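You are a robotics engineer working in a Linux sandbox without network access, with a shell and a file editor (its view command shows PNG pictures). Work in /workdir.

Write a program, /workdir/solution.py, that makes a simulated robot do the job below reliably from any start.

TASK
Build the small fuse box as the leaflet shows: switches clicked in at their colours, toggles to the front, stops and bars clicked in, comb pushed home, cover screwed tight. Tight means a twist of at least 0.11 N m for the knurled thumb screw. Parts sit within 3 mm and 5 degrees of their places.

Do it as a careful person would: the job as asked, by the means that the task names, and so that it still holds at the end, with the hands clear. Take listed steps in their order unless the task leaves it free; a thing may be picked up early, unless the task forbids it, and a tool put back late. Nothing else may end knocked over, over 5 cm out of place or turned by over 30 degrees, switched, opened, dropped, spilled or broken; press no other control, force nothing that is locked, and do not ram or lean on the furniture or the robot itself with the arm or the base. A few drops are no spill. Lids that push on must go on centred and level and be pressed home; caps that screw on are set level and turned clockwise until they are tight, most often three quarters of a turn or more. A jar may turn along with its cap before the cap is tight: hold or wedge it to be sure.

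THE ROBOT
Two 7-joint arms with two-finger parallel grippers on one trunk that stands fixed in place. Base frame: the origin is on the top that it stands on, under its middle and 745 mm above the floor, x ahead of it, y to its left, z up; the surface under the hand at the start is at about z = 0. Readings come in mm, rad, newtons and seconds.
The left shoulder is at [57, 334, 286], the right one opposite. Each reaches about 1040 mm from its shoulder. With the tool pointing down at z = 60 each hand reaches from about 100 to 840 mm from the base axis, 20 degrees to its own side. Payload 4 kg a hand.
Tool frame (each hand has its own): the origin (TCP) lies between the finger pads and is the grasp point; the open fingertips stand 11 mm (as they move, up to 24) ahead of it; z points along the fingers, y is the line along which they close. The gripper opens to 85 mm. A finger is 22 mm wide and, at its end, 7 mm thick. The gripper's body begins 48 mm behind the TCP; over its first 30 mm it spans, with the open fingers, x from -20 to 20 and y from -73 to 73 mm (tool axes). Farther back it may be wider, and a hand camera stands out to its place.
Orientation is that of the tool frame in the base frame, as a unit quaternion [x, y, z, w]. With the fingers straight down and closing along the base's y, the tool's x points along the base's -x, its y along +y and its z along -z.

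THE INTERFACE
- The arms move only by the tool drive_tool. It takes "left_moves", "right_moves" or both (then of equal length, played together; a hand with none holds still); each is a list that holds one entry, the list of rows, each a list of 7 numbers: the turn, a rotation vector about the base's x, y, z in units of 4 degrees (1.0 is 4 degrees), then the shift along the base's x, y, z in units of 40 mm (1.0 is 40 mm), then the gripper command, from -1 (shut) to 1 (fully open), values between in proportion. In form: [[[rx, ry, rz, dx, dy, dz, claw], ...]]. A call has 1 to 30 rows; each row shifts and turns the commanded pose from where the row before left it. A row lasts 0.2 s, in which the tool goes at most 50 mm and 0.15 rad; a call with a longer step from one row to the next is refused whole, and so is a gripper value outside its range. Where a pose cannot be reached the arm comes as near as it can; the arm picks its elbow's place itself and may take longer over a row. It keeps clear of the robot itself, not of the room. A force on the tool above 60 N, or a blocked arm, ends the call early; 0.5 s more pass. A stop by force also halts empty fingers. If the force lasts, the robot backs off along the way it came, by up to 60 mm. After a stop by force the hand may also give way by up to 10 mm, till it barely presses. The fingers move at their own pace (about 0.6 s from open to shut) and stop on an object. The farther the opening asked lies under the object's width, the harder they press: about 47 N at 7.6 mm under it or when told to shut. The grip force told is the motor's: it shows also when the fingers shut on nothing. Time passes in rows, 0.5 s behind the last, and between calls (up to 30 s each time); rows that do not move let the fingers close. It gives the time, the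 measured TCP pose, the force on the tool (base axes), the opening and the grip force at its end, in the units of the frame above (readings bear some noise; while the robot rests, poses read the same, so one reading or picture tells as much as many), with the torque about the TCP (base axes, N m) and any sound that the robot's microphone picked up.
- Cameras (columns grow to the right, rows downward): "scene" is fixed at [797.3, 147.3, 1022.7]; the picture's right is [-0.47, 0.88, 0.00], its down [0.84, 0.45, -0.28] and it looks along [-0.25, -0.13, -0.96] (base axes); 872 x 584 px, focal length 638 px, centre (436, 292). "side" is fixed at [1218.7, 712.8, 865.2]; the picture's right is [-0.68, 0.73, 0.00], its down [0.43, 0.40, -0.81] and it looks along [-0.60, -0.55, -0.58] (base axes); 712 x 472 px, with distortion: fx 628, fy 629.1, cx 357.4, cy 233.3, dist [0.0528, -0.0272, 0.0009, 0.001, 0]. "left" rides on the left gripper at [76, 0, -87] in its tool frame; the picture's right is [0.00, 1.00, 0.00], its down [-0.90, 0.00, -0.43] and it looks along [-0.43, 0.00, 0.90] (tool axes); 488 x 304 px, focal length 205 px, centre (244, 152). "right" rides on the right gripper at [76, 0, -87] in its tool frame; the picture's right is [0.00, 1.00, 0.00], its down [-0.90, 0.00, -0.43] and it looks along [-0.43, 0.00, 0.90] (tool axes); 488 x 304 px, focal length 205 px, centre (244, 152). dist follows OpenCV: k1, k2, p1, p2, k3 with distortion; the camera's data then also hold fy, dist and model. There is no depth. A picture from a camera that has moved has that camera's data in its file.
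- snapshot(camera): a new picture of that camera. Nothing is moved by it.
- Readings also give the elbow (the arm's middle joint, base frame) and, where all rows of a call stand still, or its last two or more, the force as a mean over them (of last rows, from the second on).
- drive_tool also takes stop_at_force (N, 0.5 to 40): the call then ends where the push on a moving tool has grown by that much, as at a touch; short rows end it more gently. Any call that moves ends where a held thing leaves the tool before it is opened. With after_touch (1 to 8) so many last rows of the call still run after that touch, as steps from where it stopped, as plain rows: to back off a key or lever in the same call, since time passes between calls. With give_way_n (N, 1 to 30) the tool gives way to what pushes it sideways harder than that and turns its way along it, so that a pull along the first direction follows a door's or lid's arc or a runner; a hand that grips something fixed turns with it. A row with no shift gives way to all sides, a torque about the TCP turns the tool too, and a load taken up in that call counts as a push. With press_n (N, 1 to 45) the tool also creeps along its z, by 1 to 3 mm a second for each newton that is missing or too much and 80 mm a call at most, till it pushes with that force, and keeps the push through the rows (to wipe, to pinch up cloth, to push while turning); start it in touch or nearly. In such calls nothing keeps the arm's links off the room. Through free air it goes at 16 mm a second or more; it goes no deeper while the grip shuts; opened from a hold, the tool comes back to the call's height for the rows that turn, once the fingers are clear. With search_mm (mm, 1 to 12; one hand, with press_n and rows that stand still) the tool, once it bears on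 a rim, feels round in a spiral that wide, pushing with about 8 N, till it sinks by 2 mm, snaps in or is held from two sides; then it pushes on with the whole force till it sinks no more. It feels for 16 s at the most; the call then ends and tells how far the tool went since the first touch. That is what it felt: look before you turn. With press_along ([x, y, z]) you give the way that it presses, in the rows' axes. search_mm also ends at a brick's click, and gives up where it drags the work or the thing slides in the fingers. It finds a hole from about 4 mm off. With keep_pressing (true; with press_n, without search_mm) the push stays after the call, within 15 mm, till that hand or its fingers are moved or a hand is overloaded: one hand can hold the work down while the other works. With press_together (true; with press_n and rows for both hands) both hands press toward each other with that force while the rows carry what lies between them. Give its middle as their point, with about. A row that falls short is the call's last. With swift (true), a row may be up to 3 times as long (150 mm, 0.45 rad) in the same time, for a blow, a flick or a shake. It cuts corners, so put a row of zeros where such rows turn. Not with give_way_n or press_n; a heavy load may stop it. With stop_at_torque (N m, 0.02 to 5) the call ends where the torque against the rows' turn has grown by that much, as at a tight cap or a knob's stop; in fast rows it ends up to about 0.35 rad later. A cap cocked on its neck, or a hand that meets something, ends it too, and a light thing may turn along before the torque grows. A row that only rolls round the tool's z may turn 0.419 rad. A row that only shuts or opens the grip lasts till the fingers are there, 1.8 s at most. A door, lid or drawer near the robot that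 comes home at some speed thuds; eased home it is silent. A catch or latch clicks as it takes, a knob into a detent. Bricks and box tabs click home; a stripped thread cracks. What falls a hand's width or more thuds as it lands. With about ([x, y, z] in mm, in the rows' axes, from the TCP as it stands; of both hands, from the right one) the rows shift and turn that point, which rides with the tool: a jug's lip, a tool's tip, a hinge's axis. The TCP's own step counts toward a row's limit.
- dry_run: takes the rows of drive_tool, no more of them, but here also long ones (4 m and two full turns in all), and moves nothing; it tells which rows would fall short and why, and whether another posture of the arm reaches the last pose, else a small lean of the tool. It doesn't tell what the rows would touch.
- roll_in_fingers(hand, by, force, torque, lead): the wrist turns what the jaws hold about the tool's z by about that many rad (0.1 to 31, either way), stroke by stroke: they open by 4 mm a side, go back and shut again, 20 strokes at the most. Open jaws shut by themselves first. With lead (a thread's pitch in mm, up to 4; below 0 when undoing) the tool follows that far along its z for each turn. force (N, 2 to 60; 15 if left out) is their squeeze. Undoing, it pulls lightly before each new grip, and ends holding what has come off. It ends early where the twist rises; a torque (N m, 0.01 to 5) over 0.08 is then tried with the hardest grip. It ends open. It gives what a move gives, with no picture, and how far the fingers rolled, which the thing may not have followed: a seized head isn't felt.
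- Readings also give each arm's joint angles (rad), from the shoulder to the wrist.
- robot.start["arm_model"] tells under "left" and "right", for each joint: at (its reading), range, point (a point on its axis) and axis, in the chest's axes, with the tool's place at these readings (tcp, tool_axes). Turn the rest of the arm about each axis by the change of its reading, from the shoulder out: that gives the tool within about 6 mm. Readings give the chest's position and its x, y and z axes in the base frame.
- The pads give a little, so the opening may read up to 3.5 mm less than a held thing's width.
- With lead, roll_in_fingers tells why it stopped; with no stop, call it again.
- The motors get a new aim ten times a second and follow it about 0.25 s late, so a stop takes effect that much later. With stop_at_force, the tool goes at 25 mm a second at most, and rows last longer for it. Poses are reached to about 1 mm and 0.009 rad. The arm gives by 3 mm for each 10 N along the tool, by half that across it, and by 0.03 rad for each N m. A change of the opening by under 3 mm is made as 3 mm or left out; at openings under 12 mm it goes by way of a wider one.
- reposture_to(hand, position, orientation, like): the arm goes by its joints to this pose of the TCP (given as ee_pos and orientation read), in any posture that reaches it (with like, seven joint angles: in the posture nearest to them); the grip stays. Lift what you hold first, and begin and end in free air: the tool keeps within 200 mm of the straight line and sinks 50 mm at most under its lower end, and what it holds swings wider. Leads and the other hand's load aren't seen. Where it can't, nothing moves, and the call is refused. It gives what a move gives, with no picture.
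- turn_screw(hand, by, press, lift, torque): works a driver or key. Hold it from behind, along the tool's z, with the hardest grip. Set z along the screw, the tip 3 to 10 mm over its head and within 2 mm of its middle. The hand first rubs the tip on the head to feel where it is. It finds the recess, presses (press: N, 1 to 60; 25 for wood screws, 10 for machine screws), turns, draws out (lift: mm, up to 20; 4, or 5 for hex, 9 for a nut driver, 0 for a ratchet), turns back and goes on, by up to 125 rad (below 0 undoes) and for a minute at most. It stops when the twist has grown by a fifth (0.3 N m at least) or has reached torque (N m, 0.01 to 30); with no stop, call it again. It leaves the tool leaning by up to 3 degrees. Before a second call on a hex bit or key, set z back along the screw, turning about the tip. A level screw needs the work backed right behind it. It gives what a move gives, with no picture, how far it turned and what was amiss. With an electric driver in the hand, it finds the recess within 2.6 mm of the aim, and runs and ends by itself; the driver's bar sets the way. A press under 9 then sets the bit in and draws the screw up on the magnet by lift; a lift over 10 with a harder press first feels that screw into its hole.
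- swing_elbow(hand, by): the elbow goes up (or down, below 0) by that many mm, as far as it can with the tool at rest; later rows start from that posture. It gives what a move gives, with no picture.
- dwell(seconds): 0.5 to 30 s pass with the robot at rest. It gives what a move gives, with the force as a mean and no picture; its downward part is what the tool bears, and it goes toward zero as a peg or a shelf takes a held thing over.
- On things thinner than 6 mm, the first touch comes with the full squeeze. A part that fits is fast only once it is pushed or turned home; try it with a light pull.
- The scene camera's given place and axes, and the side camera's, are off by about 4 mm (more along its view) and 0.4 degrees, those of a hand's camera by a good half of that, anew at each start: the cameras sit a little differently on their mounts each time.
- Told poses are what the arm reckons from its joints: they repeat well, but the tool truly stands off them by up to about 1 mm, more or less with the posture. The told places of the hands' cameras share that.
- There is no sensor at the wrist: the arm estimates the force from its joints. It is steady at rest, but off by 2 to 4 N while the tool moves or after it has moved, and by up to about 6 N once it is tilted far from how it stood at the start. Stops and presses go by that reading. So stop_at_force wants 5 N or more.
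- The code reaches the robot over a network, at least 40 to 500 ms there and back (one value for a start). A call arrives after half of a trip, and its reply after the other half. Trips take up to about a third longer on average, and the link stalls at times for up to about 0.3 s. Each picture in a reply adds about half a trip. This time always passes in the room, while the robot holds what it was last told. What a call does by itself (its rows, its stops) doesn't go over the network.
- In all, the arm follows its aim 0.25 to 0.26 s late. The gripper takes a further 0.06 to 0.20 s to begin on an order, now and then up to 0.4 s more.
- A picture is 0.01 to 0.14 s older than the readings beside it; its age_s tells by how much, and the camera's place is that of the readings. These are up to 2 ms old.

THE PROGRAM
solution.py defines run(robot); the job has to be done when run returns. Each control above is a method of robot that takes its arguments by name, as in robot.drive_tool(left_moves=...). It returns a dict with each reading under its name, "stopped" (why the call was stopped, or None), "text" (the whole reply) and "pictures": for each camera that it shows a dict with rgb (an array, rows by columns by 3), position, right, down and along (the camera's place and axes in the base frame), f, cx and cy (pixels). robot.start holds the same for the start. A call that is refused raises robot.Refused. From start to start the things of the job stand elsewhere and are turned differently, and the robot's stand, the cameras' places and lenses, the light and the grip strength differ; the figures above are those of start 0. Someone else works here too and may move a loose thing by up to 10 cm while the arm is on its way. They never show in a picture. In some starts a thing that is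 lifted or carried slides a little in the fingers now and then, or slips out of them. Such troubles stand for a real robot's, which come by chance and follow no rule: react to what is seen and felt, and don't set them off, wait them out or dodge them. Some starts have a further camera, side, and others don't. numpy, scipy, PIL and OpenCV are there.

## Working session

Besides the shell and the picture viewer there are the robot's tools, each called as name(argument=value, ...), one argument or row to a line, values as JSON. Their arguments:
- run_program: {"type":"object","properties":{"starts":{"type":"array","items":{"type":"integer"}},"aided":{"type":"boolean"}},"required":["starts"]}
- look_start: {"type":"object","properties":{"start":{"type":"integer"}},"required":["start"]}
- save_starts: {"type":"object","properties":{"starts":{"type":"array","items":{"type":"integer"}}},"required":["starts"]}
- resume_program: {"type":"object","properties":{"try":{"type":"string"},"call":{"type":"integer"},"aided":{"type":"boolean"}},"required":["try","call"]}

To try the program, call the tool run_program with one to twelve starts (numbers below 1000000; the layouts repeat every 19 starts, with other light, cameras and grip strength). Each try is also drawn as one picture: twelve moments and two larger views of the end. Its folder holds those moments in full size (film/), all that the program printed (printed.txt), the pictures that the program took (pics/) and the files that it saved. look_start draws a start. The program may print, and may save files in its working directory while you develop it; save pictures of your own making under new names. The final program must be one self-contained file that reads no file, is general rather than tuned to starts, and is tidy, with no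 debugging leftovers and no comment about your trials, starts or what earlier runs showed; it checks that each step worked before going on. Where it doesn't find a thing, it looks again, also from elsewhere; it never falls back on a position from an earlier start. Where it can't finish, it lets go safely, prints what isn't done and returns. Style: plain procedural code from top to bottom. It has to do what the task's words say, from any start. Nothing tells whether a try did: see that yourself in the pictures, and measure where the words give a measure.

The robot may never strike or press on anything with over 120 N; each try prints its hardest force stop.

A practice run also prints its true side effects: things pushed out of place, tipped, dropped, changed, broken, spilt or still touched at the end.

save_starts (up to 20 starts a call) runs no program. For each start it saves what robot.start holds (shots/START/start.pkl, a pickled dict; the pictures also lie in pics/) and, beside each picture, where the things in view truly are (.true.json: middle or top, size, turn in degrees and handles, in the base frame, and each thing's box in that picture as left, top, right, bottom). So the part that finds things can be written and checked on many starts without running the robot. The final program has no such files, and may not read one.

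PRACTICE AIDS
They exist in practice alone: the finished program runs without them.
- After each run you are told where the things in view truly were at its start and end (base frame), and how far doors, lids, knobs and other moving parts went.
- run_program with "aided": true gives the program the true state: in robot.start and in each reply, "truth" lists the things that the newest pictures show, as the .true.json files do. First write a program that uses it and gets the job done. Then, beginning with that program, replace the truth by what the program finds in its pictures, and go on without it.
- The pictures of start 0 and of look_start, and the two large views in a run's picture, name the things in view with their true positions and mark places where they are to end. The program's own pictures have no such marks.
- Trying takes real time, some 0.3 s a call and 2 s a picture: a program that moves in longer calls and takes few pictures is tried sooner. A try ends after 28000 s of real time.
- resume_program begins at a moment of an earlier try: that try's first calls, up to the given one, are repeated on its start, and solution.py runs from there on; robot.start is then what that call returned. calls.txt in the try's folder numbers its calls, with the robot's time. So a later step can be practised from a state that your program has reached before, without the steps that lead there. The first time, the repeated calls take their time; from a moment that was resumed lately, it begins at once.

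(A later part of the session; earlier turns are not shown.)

```bash
cd /workdir && cat src/30_shapes.py src/35_parts.py
```

```text
# ---------------------------------------------------------------- shapes made of blocks

MAP_ORIGIN = np.array([200, 900])


def block(colour, x, y, z, frame=None, is_round=False):
    """A box between the given bounds, or the upright cylinder that fills them."""
    bounds = np.array([x, y, z], float)
    pose = shift(*bounds.mean(axis=1))
    return (pose if frame is None else frame @ pose), np.abs(bounds[:, 1] - bounds[:, 0]) / 2, is_round, colour


def disc(colour, x, y, radius, z, frame=None):
    return block(colour, (x - radius, x + radius), (y - radius, y + radius), z, frame, True)


def span(middle, width):
    return middle - width / 2, middle + width / 2


def shape_of(blocks):
    poses, halves, rounds, colours = zip(*blocks)
    return SimpleNamespace(poses=np.array(poses), halves=np.array(halves), rounds=np.array(rounds),
                           colours=np.array([COLOURS.index(colour) for colour in colours]))


def joined(items):
    """One shape in the base frame from (shape, pose) pairs."""
    return SimpleNamespace(poses=np.concatenate([pose @ shape.poses for shape, pose in items]),
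                           halves=np.concatenate([shape.halves for shape, _ in items]),
                           rounds=np.concatenate([shape.rounds for shape, _ in items]),
                           colours=np.concatenate([shape.colours for shape, _ in items]))


def cast(shape, eye, rays):
    """Distance, block number (-1 for none) and surface normal of what each unit ray hits first."""
    offsets = shape.poses[:, :3, 3] - eye
    aside = (offsets ** 2).sum(axis=1)[:, None] - (offsets @ rays.T) ** 2
    blocks, numbers = np.nonzero(aside < (shape.halves ** 2).sum(axis=1)[:, None])
    axes, halves, rounds = shape.poses[blocks, :3, :3], shape.halves[blocks], shape.rounds[blocks]
    start = np.einsum("bi,bij->bj", -offsets, shape.poses[:, :3, :3])[blocks]
    way = np.einsum("pi,pij->pj", rays[numbers], axes) + 1e-12
    enter = (-np.sign(way) * halves - start) / way
    leave = (np.sign(way) * halves - start) / way
    flat = (way[:, :2] ** 2).sum(axis=1)
    nearest = -(start[:, :2] * way[:, :2]).sum(axis=1) / flat
    chord = nearest ** 2 - ((start[:, :2] ** 2).sum(axis=1) - halves[:, 0] ** 2) / flat
    chord = np.sign(chord) * np.sqrt(np.abs(chord))
    enter[rounds, :2], leave[rounds, :2] = (nearest - chord)[rounds, None], (nearest + chord)[rounds, None]
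    depth = enter.max(axis=1)
    hits = np.flatnonzero((depth < leave.min(axis=1)) & (depth > 0))
    hits = hits[np.argsort(-depth[hits])]
    side = enter[hits].argmax(axis=1)
    facing = -np.eye(3)[side] * np.sign(way[hits])
    curved = rounds[hits] & (side < 2)
    facing[curved] = unit((start[hits] + way[hits] * depth[hits, None])[curved] * [1, 1, 0])
    distance, found, normals = np.full(len(rays), 1e6), np.full(len(rays), -1), np.zeros((len(rays), 3))
    distance[numbers[hits]], found[numbers[hits]] = depth[hits], blocks[hits]
    normals[numbers[hits]] = np.einsum("pij,pj->pi", axes[hits], facing)
    return distance, found, normals


def spread(length, spacing):
    """Evenly spread places between -1 and 1 on a stretch of this length."""
    count = max(1, int(round(length / spacing)))
    return (np.arange(count) + 0.5) * 2 / count - 1


def edge_points(shape, eye, spacing):
    """Points on all edges and outlines of the blocks, seen or not: places, directions, block numbers."""
    places, directions, numbers = [], [], []
    for number, (pose, half, is_round) in enumerate(zip(shape.poses, shape.halves, shape.rounds)):
        lines, points, tangents = [], [], []
        if is_round:
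            angles = np.pi * spread(max(2 * np.pi * half[0], 8 * spacing), spacing)
            ring = np.c_[np.cos(angles), np.sin(angles), 0 * angles]
            for level in (1, -1) if half[2] > 0.5 else (1,):
                points.append((ring + [0, 0, level]) * half)
                tangents.append(np.cross([0, 0, 1], ring))
            seen_from = apply(inverse(pose), eye)
            aside = np.arccos(min(1, half[0] / np.hypot(*seen_from[:2])))
            for angle in np.radians(heading(seen_from)) + np.array([aside, -aside]):
                lines.append((2, np.array([np.cos(angle), np.sin(angle), 0])))
        else:
            signs = [(1, -1) if size > 0.5 else (1,) for size in half]
            lines = [(axis, np.roll([0, a, b], axis)) for axis in range(3)
                     for a in signs[(axis + 1) % 3] for b in signs[(axis + 2) % 3]]
        for axis, corner in lines:
            if half[axis] > 0.4 * spacing:
                along = spread(2 * half[axis], spacing)[:, None] * np.eye(3)[axis]
                points.append((corner + along) * half)
                tangents.append(0 * along + np.eye(3)[axis])
        if points:
            places.append(apply(pose, np.concatenate(points)))
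            directions.append(np.concatenate(tangents) @ pose[:3, :3].T)
            numbers.append(np.full(len(places[-1]), number))
    return np.concatenate(places), np.concatenate(directions), np.concatenate(numbers)


def surface_points(shape, count):
    """About so many points spread over the outside: places, normals, the area each stands for, colours."""
    faces = []
    for pose, half, is_round, colour in zip(shape.poses, shape.halves, shape.rounds, shape.colours):
        for axis in (2,) if is_round else range(3):
            area = (np.pi if is_round else 4) * half.prod() / half[axis]
            faces += [(area, pose, half, is_round, colour, axis, side) for side in (1, -1)]
        if is_round:
            faces.append((4 * np.pi * half[0] * half[2], pose, half, True, colour, 0, 0))
    share, columns = sum(face[0] for face in faces) / count, []
    for area, pose, half, is_round, colour, axis, side in faces:
        if area < 0.1 * share:
            continue
        number = int(area / share) + 1
        even, mixed = spread(number, 1), (np.arange(number) * 1.236068 + 1) % 2 - 1
        if is_round:
            ring = np.c_[np.cos(np.pi * mixed), np.sin(np.pi * mixed), 0 * even]
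            normals = 0 * ring + [0, 0, side] if side else ring
            points = normals + (ring * np.sqrt((even[:, None] + 1) / 2) if side else np.outer(even, [0, 0, 1]))
        else:
            normals = np.tile(side * np.eye(3)[axis], (number, 1))
            points = normals.copy()
            points[:, [k for k in np.argsort(-half) if k != axis]] = np.c_[even, mixed]
        columns.append((apply(pose, points * half), normals @ pose[:3, :3].T, np.full(number, area / number),
                        np.full(number, colour)))
    places, normals, areas, colours = map(np.concatenate, zip(*columns))
    outside = ~within(shape, places + 0.05 * normals)
    return SimpleNamespace(places=places[outside], normals=normals[outside], areas=areas[outside],
                           colours=colours[outside])


def within(shape, points, margin=0.0):
    """Which points lie in the shape, or no farther than the margin from it."""
    local = np.abs((points - shape.poses[:, None, :3, 3]) @ shape.poses[:, :3, :3])
    local[shape.rounds, :, 0] = np.linalg.norm(local[shape.rounds, :, :2], axis=2)
    return (local < shape.halves[:, None] + margin).all(axis=2).any(axis=0)


def corners(shape):
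    signs = np.indices((2, 2, 2)).reshape(3, -1).T * 2 - 1
    return np.concatenate([apply(pose, signs * half) for pose, half in zip(shape.poses, shape.halves)])


def outline_points(shape, spacing):
    """Points that stand for the shape when it is tested for room."""
    edges = edge_points(shape, np.array([1e4, 0, 0]), spacing)[0]
    return np.r_[edges, surface_points(shape, len(edges) // 2).places]


def height_map(items, margin=0):
    """How high the (shape, pose) pairs stand at each square millimetre, widened by the margin."""
    image = np.zeros((1800, 1400), np.float32)
    shape = joined(items)
    outlines = corners(shape).reshape(-1, 8, 3)
    for number in np.flatnonzero(shape.rounds & (shape.poses[:, 2, 2] > 0.99)):
        ring = [about_z(45 * corner)[:3, 0] * 1.05 + [0, 0, 1] for corner in range(8)]
        outlines[number] = apply(shape.poses[number], ring * shape.halves[number])
    for outline in outlines[np.argsort(outlines[:, :, 2].max(axis=1))]:
        hull = cv2.convexHull(np.int32(16 * (outline[:, :2] + MAP_ORIGIN)))
        cv2.fillConvexPoly(image, hull, outline[:, 2].max(), shift=4)
    return cv2.dilate(image, cv2.getStructuringElement(cv2.MORPH_ELLIPSE, (2 * margin + 1, 2 * margin + 1)))


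def height_at(image, points):
    columns, rows = np.int32(points[:, :2] + MAP_ORIGIN + 0.5).T
    return image.take(rows * image.shape[1] + columns, mode="clip")


def clearance(image, points):
    """How far the points stay over a height map."""
    return (points[:, 2] - height_at(image, points)).min()
# ---------------------------------------------------------------- the kit (mm; y to the back, z up from the foot)

TABLE_TOP, MAT_TOP, PAD_TOP = 5.0, 9.0, 11.0
MAT_X, MAT_Y = 420.0, 155.0
PLATE_TOP, RAIL_TOP, RAIL_Y = 22.0, 29.5, 5.0
POST_X, POST_TOP = 113.2, 69.0
POCKET_X, POCKET_Y = 50.0, 76.0
RIB_TOP, COMB_X, COMB_Y = 37.0, 27.0, -38.0
NOTCH, SHOULDER, NOSE_TOP = 5.5, 44.0, 66.0
COVER_TOP, HANDLE_Y = 50.5, -39.0
SWITCH_ROW = [("red", 36), ("dark", 36), ("orange", 18), ("yellow", 18), ("yellow", 18), ("orange", 18),
              ("purple", 18), ("purple", 18)]
SWITCH_X = np.cumsum([width for _, width in SWITCH_ROW]) - [width / 2 for _, width in SWITCH_ROW] - 90


def switch_blocks(colour, width):
    side, top = span(0, width - 0.4), span(NOSE_TOP, 0.4)
    blocks = [block("grey", side, (-42.5, 42.5), (NOTCH, SHOULDER)),
              block("grey", side, (-42.5, -18.2), (0, NOTCH + 1)),
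              block("grey", side, (18.2, 42.5), (0, NOTCH + 1)),
              block("grey", side, (-22.5, 22.5), (SHOULDER - 1, NOSE_TOP)),
              block(colour, span(0, width - 2.6), (10.2, 21.1), top),
              block("dark", span(0, width - 4.6), (-16.9, -0.9), top),
              block(colour, span(0, width - 5), (-15.8, -9.4), (NOSE_TOP, 74)),
              block(colour, span(0, width - 2.6), span(-22.5, 0.4), (48.6, 64.7))]
    for x in np.arange(9 - width / 2, width / 2, 18):
        for end in (1, -1):
            blocks.append(disc("slate", x, 33.1 * end, 3.3, span(SHOULDER, 0.2)))
            blocks.append(block("dark", span(x, 9), span(42.5 * end, 0.2), (17.4, 23.5)))
    return blocks


def stop_blocks():
    side = span(0, 7.8)
    return [block("slate", side, (-24, 24), (NOTCH, 34)),
            block("slate", side, (-24, -18.2), (0, NOTCH + 1)), block("slate", side, (18.2, 24), (0, NOTCH + 1))]


def bar_blocks(colour):
    return [block(colour, (-40, 40), (-7, 7), (0, 12)), block("brass", span(0, 74), span(0, 7.8), (11, 21.6))]


def comb_blocks():
    return [block("slate", span(0, 131.6), (-11.5, 0.2), (0, 13.6)),
            block("copper", span(0, 127), (-4.3, -0.4), span(13.6, 0.6)),
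            *[block("copper", span(18 * tooth, 4.3), (-1, 11.4), (6, 7.5)) for tooth in range(-3, 4)]]


def screw_blocks():
    return [disc("dark", 0, 0, 11, (12, 26)), disc("dark", 0, 0, 2.5, (0, 13))]


def holder_blocks():
    return [block("wood", (-12, 12), (-12, 12), (0, 12)), disc("dark", 0, 0, 2.8, span(12, 0.2))]


def cover_blocks():
    lid, wall, paint = (COVER_TOP - 2.5, COVER_TOP), (0, COVER_TOP), span(COVER_TOP, 0.2)
    blocks = [block("white", (-125, 125), (-95, RAIL_Y - 23.3), lid),
              block("white", (-125, 125), (RAIL_Y + 23.3, 95), lid),
              block("white", span(0, 59.5), span(HANDLE_Y, 11.5), (COVER_TOP - 1, 68)),
              block("yellow", (-96.2, -74.3), (-70.8, -51.4), paint)]
    for end in (1, -1):
        blocks += [block("white", (90.4 * end, 125 * end), (-95, 95), lid),
                   block("white", (122.5 * end, 125 * end), (-95, 95), wall),
                   block("white", (-125, 125), (92.5 * end, 95 * end), wall),
                   disc("dark", POST_X * end, RAIL_Y, 3.1, paint)]
    return blocks


def base_blocks():
    paint, rim = span(PLATE_TOP, 0.2), (PLATE_TOP, 26.4)
    blocks = [block("wood", (-130, 130), (-99, 99), (0, 16.2)),
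              block("white", span(0, 250.2), span(0, 190.2), (15, PLATE_TOP)),
              block("steel", span(0, 204.7), span(RAIL_Y, 34.9), (RAIL_TOP - 1.2, RAIL_TOP))]
    blocks += [block(colour, span(x, width - 3.4), (52.9, 59.3), paint)
               for x, (colour, width) in zip(SWITCH_X, SWITCH_ROW)]
    blocks += [block("dark", span(25 * slot, 13.7), span(RAIL_Y, 4.6), span(RAIL_TOP, 0.2))
               for slot in np.arange(-3.5, 4)]
    blocks += [block("white", span(x, 5.7), (-89, -39.5), (PLATE_TOP, RIB_TOP)) for x in (-35, 18, 71)]
    for colour, end in (("blue", -1), ("green", 1)):
        pocket = shift(POCKET_X * end, POCKET_Y)
        guide = shift(COMB_X + 68.5 * end, -39.6) @ about_z(4.7 * end)
        blocks += [block(colour, (-41, 41), (-8, 8), span(PLATE_TOP, 0.6), pocket),
                   block("white", span(0, 3.3), (-35.4, 0), (PLATE_TOP, 44.5), guide),
                   disc("white", POST_X * end, RAIL_Y, 5.9, (PLATE_TOP, POST_TOP)),
                   disc("brass", POST_X * end, RAIL_Y, 3.4, span(POST_TOP, 0.2))]
        for side in (1, -1):
            blocks += [block(colour, (-43.5, 43.5), (7.6 * side, 10.3 * side), rim, pocket),
                       block(colour, (40.8 * side, 43.5 * side), (-10.3, 10.3), rim, pocket),
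                       disc("steel", 108.2 * end, 77.2 * side, 3.7, span(PLATE_TOP, 0.6))]
    return blocks


def bench_blocks():
    """The mat, its pad and label, and the table top round it."""
    return [block("mat", (-MAT_X, MAT_X), (-MAT_Y, MAT_Y), (0, 4)), block("pad", (-135, 135), (-100, 115), (3, 6)),
            block("mask", (-414, -320), (-154, -133), (3, 4.2)),
            block("table", (-MAT_X - 30, MAT_X + 30), (-MAT_Y - 25, MAT_Y + 25), (-0.5, 0))]


def leaflet_blocks():
    """The room behind the mat in which the leaflet leans, in steps."""
    return [block("mask", (-260, 260), (MAT_Y + 12 + 0.58 * height, MAT_Y + 200), (height, height + 15))
            for height in range(0, 270, 15)]


def fingertip(width):
    """How far the fingertips stand ahead of the TCP at this opening."""
    return np.sqrt(57.4 ** 2 - (width / 2 - 5.5) ** 2) - 32.8


def gripper_blocks(width, colour="dark"):
    """The hand in its tool frame."""
    tip, inner = fingertip(width), width / 2
    knuckle = np.array([65 + 0.12 * width, -66 - 0.3 * width])
    blocks = [block(colour, (-20, 20), (-42, 42), (-105, -48))]
    for side in (about_z(0), about_z(180)):
        blocks += [block(colour, (-11, 11), (inner, inner + 7), (tip - 37, tip), side),
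                   block(colour, (-9, 9), (inner + 6, inner + 13), (tip - 40, tip - 6), side),
                   block(colour, (-14, 14), (inner + 3, inner + 21), (tip - 52, tip - 36), side)]
        for start, end, across in (([inner + 25, tip - 44], knuckle - [7, 0], 14), ([inner + 8, tip - 46], [13, -80], 20)):
            way = np.subtract(end, start)
            link = side @ shift(0, *start) @ about_x(heading(way))
            blocks.append(block(colour, (-across, across), (-3, np.hypot(*way)), (-7, 7), link))
    return blocks


def wrist_blocks():
    """What stands behind the hand: the wrist, a plug and the camera."""
    return [disc("dark", 0, 0, 45, (-330, -102)), block("dark", (-56, -30), (-18, 18), (-124, -86)),
            block("dark", (35, 100), (-21, 21), (-128, -86))]


def arm_blocks(hand):
    """An arm as it stands, roughly, in the base frame."""
    pose, points, _ = chain(hand, joints(hand))
    ends, blocks = [*points[1::2], pose[:3, 3]], []
    for start, end in zip(ends, ends[1:]):
        way = end - start
        frame = shift(*start) @ about_z(heading(way)) @ about_y(heading([way[2], np.hypot(*way[:2])]))
        blocks.append(disc("mask", 0, 0, 70, (-50, np.linalg.norm(way) + 30), frame))
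    return blocks


def grips_at(place, closing, width, leans, seats=(), depth=8.0):
    """Ways to hold a thing with the fingertips down to this place, closing along this heading.

    The hand leans about that heading, either way; from the side it reaches so deep beyond the place.
    With the leans named in seats, the thing can be put into its seat.
    """
    grips = []
    for lean in sorted({side * lean for lean in leans for side in (1, -1)}):
        sine, cosine = np.sin(np.radians(lean)), np.cos(np.radians(lean))
        tips = shift(np.sign(lean) * (11 * abs(cosine) - depth) * (abs(lean) >= 30), 0, 11 * abs(sine)) @ about_y(lean)
        pose = shift(*place) @ about_z(closing - 90) @ tips @ POINT_DOWN @ shift(z=-fingertip(width))
        grips += [SimpleNamespace(pose=pose @ about_z(flip), width=width, seats=abs(lean) in seats) for flip in (0, 180)]
    return grips


def kind_of(blocks, rests=(), period=360, step=4.0, points=700, grips=()):
    """A kind of thing: its shape, the ways it can rest (as poses of its middle), and the ways to hold it.

    Upright, it looks the same after a turn by the period. It is searched for at the given step.
    """
    shape = shape_of(blocks)
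    low, high = corners(shape).min(axis=0), corners(shape).max(axis=0)
    middle = (low + high) / 2
    rests = [shift(z=np.abs(rest[2, :3]) @ (high - middle)) @ rest for rest in [np.eye(4), *rests]]
    surface = surface_points(shape, points)
    surface.areas *= np.where(np.isin(surface.colours, [COLOURS.index(colour) for colour, _ in SWITCH_ROW]), 2.5, 1)
    return SimpleNamespace(blocks=blocks, shape=shape, middle=middle, size=high - low, rests=rests, period=period,
                           step=step, surface=surface, grips=grips, big=high[0] - low[0] > 200,
                           outline=outline_points(shape, step))


def switch_kind(colour, width):
    grips = grips_at((0, 0, SHOULDER + 2.5), 90, 45, LEANS, [0], 7.2) + grips_at((0, 0, 30), 0, width - 0.4, LEANS)
    for aside in (4, -4) if width < 22 else ():
        grips += grips_at((aside, 0, SHOULDER + 2.5), 90, 45, [0], [0])
    return kind_of(switch_blocks(colour, width), [about_y(90), about_y(-90), about_x(90), about_x(-90)], grips=grips)


def stop_kind():
    grips = grips_at((0, 0, 14), 0, 7.8, LEANS + STEEP) + grips_at((0, 0, 6), 90, 48, LEANS[1:] + STEEP, depth=2.7)
    for aside in (8, -8):
        grips += grips_at((aside, 0, 17), 90, 48, [0], [0])
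    return kind_of(stop_blocks(), [about_y(90), about_x(90), about_x(180)], 180, 3.0, grips=grips)


def bar_kind(colour):
    grips = grips_at((0, 0, 13), 90, 7.8, LEANS[:3], [0]) + grips_at((0, 0, 1.3), 0, 80, LEANS + STEEP, depth=5.7)
    return kind_of(bar_blocks(colour), [about_x(90), about_x(180)], 180, grips=grips)


def comb_kind():
    return kind_of(comb_blocks(), [about_x(90), about_x(180)], grips=grips_at((0, -5.6, 8.5), 90, 11.8, LEANS[:3], [0]))


def cover_kind():
    grips = grips_at((0, HANDLE_Y + 3, COVER_TOP + 1.5), 0, 59.5, LEANS[:2], [0])
    grips += grips_at((0, HANDLE_Y, COVER_TOP + 1.5), 90, 11.5, LEANS[:2])
    return kind_of(cover_blocks(), [], 360, 10.0, 3000, grips)


def screw_kind():
    grips = grips_at((0, 0, 13), 0, 22, LEANS + STEEP, LEANS[:6])
    for closing in range(30, 180, 30):
        grips += grips_at((0, 0, 13), closing, 22, LEANS[:2], LEANS)
    return kind_of(screw_blocks(), [about_x(90), about_x(180)], 30, 3.0, 400, grips)


LEANS, STEEP = [0, 20, 30, 38, 45, 52, 70, 90], [110, 122, 135]
WRIST_OUTLINE = outline_points(shape_of(wrist_blocks()), 8)
LEAFLET, PEDESTAL = shape_of(leaflet_blocks()), shape_of([disc("mask", 0, 0, 47, (0, 400))])
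KINDS = {"bench": kind_of(bench_blocks(), [], 180, 16.0, 5000), "base": kind_of(base_blocks(), [], 360, 10.0, 3000),
         "holder": kind_of(holder_blocks(), [], 90, 3.0, 400), "end stop": stop_kind(), "blue bar": bar_kind("blue"),
         "green bar": bar_kind("green"), "comb": comb_kind(), "cover": cover_kind(), "screw": screw_kind(),
         **{colour + " switch": switch_kind(colour, width) for colour, width in SWITCH_ROW}}
```

```bash
cd /workdir && cat src/40_pictures.py src/45_finding.py
```

```text
# ---------------------------------------------------------------- pictures

TOPPLED = 0.4


def picture_of(data, camera):
    """A picture with its camera's pose as told, and the parts of the robot that stand in its way."""
    axes = Rotation.from_matrix(np.c_[data["right"], data["down"], data["along"]]).as_matrix()
    rgb = np.asarray(data["rgb"], np.float32)
    picture = SimpleNamespace(camera=camera, told=pose_of(axes, data["position"]), focal=data["f"],
                              centre=np.array([data["cx"], data["cy"]]), size=np.array(rgb.shape[1::-1]),
                              rgb=cv2.GaussianBlur(rgb, (0, 0), 0.6), hand=[], misfit=None)
    if camera in HANDS:
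        picture.hand = [(shape_of(gripper_blocks(opening(camera), "mask")), tool(camera))]
    else:
        picture.hand = [(shape_of(arm_blocks(hand)), np.eye(4)) for hand in HANDS]
    return picture


def look(camera):
    return picture_of(command("snapshot", camera=camera)["pictures"][camera], camera)


def camera_pose(picture):
    return picture.told @ state.mount[picture.camera]


def project(picture, points):
    local = apply(inverse(camera_pose(picture)), points)
    return picture.centre + picture.focal * local[:, :2] / np.maximum(local[:, 2:], 1)


def cast_pixels(picture, shape, pixels):
    """Distance, block number and tone number of what the shape shows at these pixels."""
    pose = camera_pose(picture)
    rays = unit(np.c_[(pixels - picture.centre) / picture.focal, np.ones(len(pixels))]) @ pose[:3, :3].T
    parts = [cast(shape, pose[:3, 3], part) for part in np.array_split(rays, len(rays) // 5000 + 1)]
    distance, blocks, normals = [np.concatenate(column) for column in zip(*parts)]
    return distance, blocks, np.where(blocks < 0, TABLE, shape.colours[blocks] + len(COLOURS) * (normals[:, 2] < 0.5))


def tones_of(rgb):
    """Logarithmic brightness, red over green and green over blue."""
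    red, green, blue = np.moveaxis(np.log(rgb + 6), -1, 0)
    return np.stack([(red + green + blue) / 3, red - green, green - blue], axis=-1)


def balance(picture, mat_tones):
    """Work out how badly each tone fits each pixel (0 to 100), given how the mat looks in this picture."""
    tones = (tones_of(picture.rgb) - np.float32(mat_tones)).reshape(-1, 3).T.copy()
    misses = ((((tones - row[:3, None]) / row[3:, None]) ** 2).sum(axis=0) for row in TONES)
    picture.misfit = np.array([np.int8(100 * miss / (miss + 7)) for miss in misses])
    state.mat_tones[picture.camera] = mat_tones


def expect(picture, items, afresh=True):
    """Take the items as known: note how far away they are at each pixel, and how badly they fit it."""
    rows, columns = np.mgrid[1:picture.size[1]:2, 1:picture.size[0]:2]
    distance, _, tones = [image.reshape(rows.shape).repeat(2, axis=0).repeat(2, axis=1).ravel() for image in
                          cast_pixels(picture, joined(items + picture.hand), np.c_[columns.ravel(), rows.ravel()])]
    if picture.misfit is None:
        bare, usual = tones_of(picture.rgb.reshape(-1, 3)[tones == MAT][::7]), state.mat_tones.get(picture.camera)
        if usual is not None:
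            bare = bare[(np.abs(bare - usual) < [0.6, 0.1, 0.1]).all(axis=1)]
        balance(picture, np.median(bare, axis=0) if len(bare) > 200 or usual is None else usual)
    known = picture.misfit[tones, np.arange(len(tones))].clip(0, 70) * (tones % len(COLOURS) != MASK)
    ground = tones % len(COLOURS) <= TABLE
    known[ground] = np.minimum(known, picture.misfit[:TABLE + 1].min(axis=0) + 15)[ground]
    if not afresh:
        known, distance = np.where(distance < picture.distance, known, picture.known), \
            np.minimum(distance, picture.distance)
    picture.known, picture.distance = known, np.float32(distance)


def support(picture, surface, poses, every=1):
    """For each pose: how many more pixels are explained with a thing there, and how many it fills."""
    places, normals, areas, colours = [column[::every] for column in vars(surface).values()]
    places, normals = np.float32(np.c_[places, np.ones(len(places))].T), np.float32(normals.T)
    (width, height), (middle_x, middle_y) = picture.size.tolist(), picture.centre.tolist()
    explained, filled = [], []
    for part in np.array_split(poses, len(poses) * len(areas) // 50000 + 1):
        local = np.float32(inverse(camera_pose(picture))[:3] @ part)
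        x, y, z = [np.ascontiguousarray(local[:, axis]) @ places for axis in range(3)]
        eyes = -np.einsum("nij,ni->nj", local[:, :, :3], local[:, :, 3])
        facing = np.maximum(eyes @ normals - (places[:3] * normals).sum(axis=0), 0)
        scale = np.float32(picture.focal) / np.maximum(z, 20)
        column, row = np.int32(x * scale + middle_x), np.int32(y * scale + middle_y)
        seen = (column > 0) & (column < width) & (row > 0) & (row < height)
        pixel = (row * width + column) * seen
        seen &= x * x + y * y + z * z < (picture.distance.take(pixel) + 1.5) ** 2
        tones = colours + len(COLOURS) * (np.float32(part[:, 2, :3]) @ normals < 0.5)
        gain = picture.known.take(pixel) - picture.misfit.take(tones * (width * height) + pixel)
        weight = facing * seen * (scale * scale * scale) * np.float32(areas * every / picture.focal)
        explained.append((weight * gain).sum(axis=1) / 100)
        filled.append(weight.sum(axis=1))
    return np.concatenate(explained), np.concatenate(filled)


def merit(picture, kind, poses, every=1):
    """What a thing explains at each pose, counting more where it stands upright and explains most of what it fills."""
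    explained, filled = support(picture, kind.surface, poses, every)
    return explained * (explained / (filled + 30)) ** 2 * np.where(poses[:, 2, 2] > 0.9, 1, TOPPLED)


def moved_about(poses, offsets, angles):
    """Every pose turned about its own upright by each angle and shifted by each offset."""
    turns = np.array([about_z(angle)[:3, :3] for angle in angles])
    result = np.tile(np.float32(poses)[:, None, None], (1, len(angles), len(offsets), 1, 1))
    result[..., :3, :3] = turns[None, :, None] @ result[..., :3, :3]
    result[..., :offsets.shape[1], 3] += offsets
    return result.reshape(-1, 4, 4)


def grid(half_x, half_y, step):
    axes = [np.arange(-int(half / step), int(half / step) + 1) * step for half in (half_x, half_y)]
    return np.stack(np.meshgrid(*axes), axis=-1).reshape(-1, 2)


def polish(picture, kind, pose):
    """The best pose near this one on the same ground, with its merit."""
    for part in (1, 0.5, 0.5, 0.5, 0.25, 0.25, 0.12):
        step = kind.step * part
        poses = moved_about([pose @ shift(*kind.middle)], grid(step, step, step), np.array([0, -8, 8]) * part)
        poses = poses @ shift(*-kind.middle)
        merits = merit(picture, kind, poses)
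        pose = poses[merits.argmax()]
    return merits.max(), pose_of(turn(turn_vector(pose)), pose[:3, 3])


def guesses(picture, kind, spots):
    """Poses worth a closer look for a kind of thing that rests with its middle over one of the spots."""
    kept = []
    for rest in kind.rests:
        for part in np.array_split(spots, len(spots) // 500 + 1):
            angles = np.arange(0, kind.period if rest[2, 2] > 0.9 else 360, 12)
            poses = moved_about([rest], part, angles) @ np.float32(shift(*-kind.middle))
            explained, filled = support(picture, kind.surface, poses, len(kind.surface.areas) // 60)
            kept.append(poses[explained > -0.05 * filled])
    return np.concatenate(kept)


def alike(poses, pose, kind):
    """Which poses differ little from this one."""
    near = np.linalg.norm((poses - pose)[:, :3] @ np.r_[kind.middle, 1], axis=1) < 2.5 * kind.step
    return near & (np.abs(poses - pose)[:, :3, :3].max(axis=(1, 2)) < 0.8)


def best_guess(picture, kind, poses):
    """Polish the best few different poses; gives the merit and pose of the winner."""
    poses = poses[np.argsort(-merit(picture, kind, poses))]
    found = []
    while len(poses) and len(found) < 4:
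        found.append(polish(picture, kind, poses[0]))
        poses = poses[~alike(poses, poses[0], kind)]
    return max(found, key=lambda pair: pair[0], default=(0.0, None))


def visible_edges(picture, shape, pose, others):
    """Edge points of a shape that the picture should show: places, pixels, directions across them, tone steps."""
    scene, eye = joined([(shape, pose)] + others + picture.hand), camera_pose(picture)[:3, 3]
    spacing = max(2.5 * np.linalg.norm(pose[:3, 3] - eye) / picture.focal, shape.halves.max() / 30)
    places, directions, blocks = edge_points(joined([(shape, pose)]), eye, spacing)
    pixels = project(picture, places)
    inside = ((pixels > 5) & (pixels < picture.size - 5)).all(axis=1)
    places, directions, blocks, pixels = places[inside], directions[inside], blocks[inside], pixels[inside]
    across = unit(project(picture, places + 0.1 * directions) - pixels) @ [[0, 1], [-1, 0]]
    near = [cast_pixels(picture, scene, pixels + side * across) for side in (-0.05, 0.05)]
    keep = np.abs(np.minimum(near[0][0], near[1][0]) - np.linalg.norm(places - eye, axis=1)) < 0.6
    keep &= (near[0][1] == blocks) | (near[1][1] == blocks)
    places, pixels, across = places[keep], pixels[keep], across[keep]
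    first, second = [cast_pixels(picture, scene, pixels + side * across)[2] for side in (-1.2, 1.2)]
    keep = (first != second) & (first % len(COLOURS) != MASK) & (second % len(COLOURS) != MASK)
    return places[keep], pixels[keep], across[keep], (TONES[second] - TONES[first])[keep, :3]


def edge_offsets(picture, pixels, across, expected, reach):
    """How far across each expected edge the picture shows one, and how clearly (0 to 1)."""
    steps = np.arange(-reach - 1, reach + 1.01, 0.5)
    lines = pixels[:, None] + steps[:, None] * across[:, None] - 0.5
    along = (across @ [[0, 1], [-1, 0]])[:, None]
    profile = sum(cv2.remap(picture.rgb, np.float32(lines + aside * along), None, cv2.INTER_CUBIC,
                            borderMode=cv2.BORDER_REPLICATE) for aside in (-1, 0, 1)).clip(0) / 3
    slope = np.linalg.norm(profile[:, 2:] - profile[:, :-2], axis=2)
    tones = tones_of(profile)
    change = (tones[:, 2:] - tones[:, :-2]) * [1, 2, 2]
    agreement = (unit(change) * unit(expected * [1, 2, 2])[:, None]).sum(axis=2)
    clarity = np.clip(np.linalg.norm(change, axis=2) / 0.2 - 0.15, 0, 1) * np.clip(0.5 + 0.7 * agreement, 0, 1)
    clarity = clarity[:, 1:-1] * (slope[:, 1:-1] >= slope[:, 2:]) * (slope[:, 1:-1] > slope[:, :-2])
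    best = (clarity * np.exp(-(steps[2:-2] / reach) ** 2)).argmax(axis=1)
    rows = np.arange(len(best))
    before, peak, after = [slope[rows, best + k] for k in range(3)]
    between_steps = np.clip(0.25 * (before - after) / (before - 2 * peak + after - 1e-6), -0.25, 0.25)
    return steps[best + 2] + between_steps, clarity[rows, best]


def nudge(values):
    """A small shift (mm) and turn (degrees) as a pose."""
    return pose_of(turn(np.radians(values[3:])), values[:3])


def fit(pictures, shape, start, slack, others, mount_slack=None, reaches=(6, 4, 3, 2, 1.5, 1.5), pivot=np.eye(4)):
    """Fit a shape's edges to pictures of one camera; with mount_slack the camera's mount is fitted as well.

    The slack says how far the pose may shift and turn in the pivot's axes (given in the shape's frame).
    Gives the pose and the share of its edges that the pictures show.
    """
    camera, values = pictures[0].camera, np.zeros(12)
    mount, spreads = state.mount[camera], np.r_[slack, np.full(6, 1e-4) if mount_slack is None else mount_slack]
    pose, share = start, 0.0
    for reach in reaches:
        columns = []
        for picture in pictures:
            places, pixels, across, expected = visible_edges(picture, shape, pose, others)
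            if len(places) < 8:
                continue
            changes = [frame @ nudge(sign * 0.01 * small) @ inverse(frame)
                       for frame, sign in ((pose @ pivot, 1), (camera_pose(picture), -1)) for small in np.eye(6)]
            slopes = [((project(picture, apply(change, places)) - pixels) * across).sum(axis=1) / 0.01
                      for change in changes]
            columns.append((np.transpose(slopes), *edge_offsets(picture, pixels, across, expected, reach)))
        if not columns:
            return start, 0.0
        slopes, offsets, clarity = map(np.concatenate, zip(*columns))
        step = np.zeros(12)
        for _ in range(6):
            weights = clarity / (1 + ((offsets - slopes @ step) / (0.3 * reach)) ** 2) / reach ** 2
            step = np.linalg.solve(slopes.T @ (slopes * weights[:, None]) + np.diag(spreads ** -2.0),
                                   slopes.T @ (weights * offsets) - values / spreads ** 2)
        values += step
        pose, state.mount[camera] = start @ pivot @ nudge(values[:6]) @ inverse(pivot), mount @ nudge(values[6:])
        share = np.mean((clarity > 0.15) & (np.abs(offsets - slopes @ step) < 0.9))
    return pose, share
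# ---------------------------------------------------------------- finding things

LEAST_LIKENESS, LEAST_SHARE = 0.1, 0.5


def items_of(things):
    return [(thing.kind.shape, thing.pose) for thing in things if thing.pose is not None]


def surroundings(*left_out):
    """All that is known to stand on the table, as (shape, pose) pairs."""
    things = [thing for thing in state.things if not any(thing is one for one in left_out)]
    pedestals = [(PEDESTAL, shift(*state.arms[hand].shoulder[:2])) for hand in HANDS]
    return items_of(things) + [(KINDS["bench"].shape, state.bench), (LEAFLET, state.bench)] + pedestals


def middle_of(thing):
    return apply(thing.pose, thing.kind.middle)


def likeness(picture, kind, pose):
    """The share of its pixels that a thing at this pose explains."""
    explained, filled = support(picture, kind.surface, pose[None])
    return explained[0] / (filled[0] + 30)


def find_bench(picture):
    """The mat's pose, with y towards the leaflet behind it; None where the picture shows no mat."""
    tones = tones_of(picture.rgb[::3, ::3]).reshape(-1, 3)
    low, high = np.percentile(tones[:, 0], [90, 97])
    balance(picture, np.median(tones[(tones[:, 0] >= low) & (tones[:, 0] <= high)], axis=0) - [0.86, -0.18, -0.18])
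    contrast = (picture.misfit[TABLE] - picture.misfit[MAT]) // 4
    picture.misfit[:] = picture.known = 0 * contrast
    picture.misfit[MAT], picture.misfit[TABLE] = -contrast, 4 * contrast
    picture.distance = np.full(len(contrast), 1e4, np.float32)
    kind = KINDS["bench"]
    spots = np.c_[grid(250, 300, 12) + [450, 0]] @ np.eye(2, 3) + [0, 0, TABLE_TOP]
    poses = moved_about([np.eye(4)], spots, np.arange(0, 180, 5))
    pose = best_guess(picture, kind, poses[np.argsort(-merit(picture, kind, poses, 16))[:1000]])[1]
    found, picture.misfit = likeness(picture, kind, pose), None
    if found < 0.03:
        return None
    pose = pose if pose[:3, 1] @ pose[:3, 3] < 0 else pose @ about_z(180)
    return fit([picture], shape_of(bench_blocks()[:1]), pose, [10, 10, 0.1, 0.01, 0.01, 2], [], reaches=(8, 6, 4, 2))[0]


def promising(picture, thing, places):
    """Spots for a thing to rest on, among these places, where the picture shows its colours."""
    kind = thing.kind
    floors = surroundings(*[other_thing for other_thing in state.things if kind.big or not other_thing.kind.big])
    spots = np.c_[places, np.maximum(height_at(height_map(floors), places), TABLE_TOP)]
    middles = spots + [0, 0, kind.size.min() / 2]
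    pixels = project(picture, middles).astype(int)
    inside = ((pixels >= 0) & (pixels < picture.size)).all(axis=1)
    blur = int(kind.size.min() * picture.focal / np.linalg.norm(middles.mean(axis=0) - picture.told[:3, 3])) + 3
    tones = np.unique(kind.shape.colours)
    shown = picture.known - picture.misfit[np.r_[tones, tones + len(COLOURS)]].min(axis=0) > 10
    shown = cv2.blur(np.float32(shown).reshape(picture.size[::-1]), (blur, blur))
    return spots[inside][shown[pixels[inside, 1], pixels[inside, 0]] > 0.3]


def refine(picture, thing, pose):
    """Fit a resting thing to the picture's edges, from this guess. Gives the pose and the share of edges seen."""
    level = inverse(pose) @ shift(*apply(pose, thing.kind.middle))
    return fit([picture], thing.kind.shape, pose, [5, 5, 0.3, 0.2, 0.2, 6], surroundings(thing), pivot=level,
               reaches=(6, 4, 3, 2, 1.5, 1.5) if picture.camera in HANDS else (3, 2, 1.5))


def spot(picture, things, region):
    """Search a region (its pose, half length and half width) for these things, the clearest first."""
    frame, half_x, half_y = region
    waiting = {thing.name: [one for one in things if one.name == thing.name] for thing in things}
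    poses, best, misses = {}, {}, 0
    for name, (thing, *_) in waiting.items():
        places = grid(half_x, half_y, thing.kind.step) @ frame[:2, :2].T + frame[:2, 3]
        poses[name], best[name] = guesses(picture, thing.kind, promising(picture, thing, places)), (np.inf, None, False)
    while best and misses < 4 + len(things):
        name = max(best, key=lambda key: best[key][0])
        thing, (_, pose, fresh) = waiting[name][0], best[name]
        if not fresh:
            merits = merit(picture, thing.kind, poses[name], 4)
            poses[name] = poses[name][np.argsort(-merits)[:(merits > 0).sum()]]
            best[name] = (*best_guess(picture, thing.kind, poses[name][:300]), True)
            continue
        if pose is None or likeness(picture, thing.kind, pose) < LEAST_LIKENESS:
            del best[name]
            continue
        fitted, share = refine(picture, thing, pose)
        if name != "holder" and (share < 0.7 or picture.camera in HANDS): log("  spot", picture.camera, name, apply(fitted, thing.kind.middle), heading(fitted[:3, 0]), "up", fitted[2, 2], "share", share, "like", likeness(picture, thing.kind, pose))  #DBG
        thing.dbg = (share, likeness(picture, thing.kind, pose))  #DBG
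        if share > LEAST_SHARE:
            waiting[name].pop(0).pose = fitted
            expect(picture, items_of([thing]), afresh=False)
        else:
            distance = picture.distance
            expect(picture, [(thing.kind.shape, pose)], afresh=False)
            picture.distance, misses = distance, misses + 1
        best = {key: (*value[:2], False) for key, value in best.items() if waiting[key]}


def spot_missing(picture, volumes=(1e6, 5e4, 1e4, 0)):
    """Search the mat and its borders for the things that have no pose, in groups of falling volume."""
    expect(picture, surroundings())
    for most, least in zip((np.inf, *volumes), volumes):
        things = [thing for thing in state.things if thing.pose is None and least < thing.kind.size.prod() <= most]
        spot(picture, things, (state.bench, MAT_X + 90, MAT_Y + 30))


def locate(hand, thing):
    """Find a thing with a hand's camera: where it is thought to be, or else round about."""
    picture, frame = look(hand), shift(*middle_of(thing))
    thing.pose = None
    expect(picture, surroundings())
    for reach in (5 * thing.kind.step, 130):
        if thing.pose is None:
            spot(picture, [thing], (frame, reach, reach))
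    if thing.name == "screw":
        spot(picture, [one for one in state.things if one.name == "holder" and one.pose is None], (frame, 90, 90))
    return thing.pose is not None


def check_hold(picture, hand):
    """Measure how the held thing sits in the fingers. False where the picture doesn't show it there."""
    thing, here = state.held, tool(hand)
    expect(picture, surroundings())
    turns = np.array([about_y(angle) for angle in np.arange(-45, 46, 3)])
    slides = np.array([shift(x, 0, z) for x, z in grid(20, 20, 2)])
    poses = np.float32(here @ (slides[:, None] @ turns).reshape(-1, 4, 4) @ thing.hold)
    slid = poses[support(picture, thing.kind.surface, poses, 6)[0].argsort()[-300:]]
    slid = slid[support(picture, thing.kind.surface, slid)[0].argmax()]
    fits = [fit([picture], thing.kind.shape, guess, [3, 0.7, 3, 0.5, 4, 0.7], surroundings(), pivot=inverse(guess) @ here)
            for guess in (here @ thing.hold, pose_of(turn(turn_vector(slid)), slid[:3, 3]))]
    pose, share = fits[1] if fits[1][1] > fits[0][1] + 0.03 else fits[0]
    change = inverse(here) @ pose @ inverse(thing.hold)  #DBG
    log("  hold", change[:3, 3], np.degrees(turn_vector(change)), "share", fits[0][1], fits[1][1], "like", likeness(picture, thing.kind, pose), "w", opening(hand))  #DBG
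    if share > LEAST_SHARE:
        thing.hold = inverse(here) @ pose
        expect(picture, [(thing.kind.shape, pose)], afresh=False)
        picture.hand.append((thing.kind.shape, pose))
    return share > LEAST_SHARE


def check_base(picture):
    """Measure afresh where the base stands with all that is built on it."""
    base = state.base
    before = base.pose
    level = shift(*before[:2, 3], PAD_TOP) @ about_z(heading(before[:3, 0]))
    pose, share = fit([picture], base.kind.shape, level, [4, 4, 0.8, 0.2, 0.2, 3], surroundings(base))
    change = inverse(before) @ pose  #DBG
    log("  base", change[:3, 3], np.degrees(turn_vector(change)), "share", share)  #DBG
    base.pose = pose if share > 0.6 else None
    if base.pose is None:
        expect(picture, surroundings())
        spot(picture, [base], (level, 120, 120))
    found = base.pose is not None
    base.pose = base.pose if found else before
    return found
```

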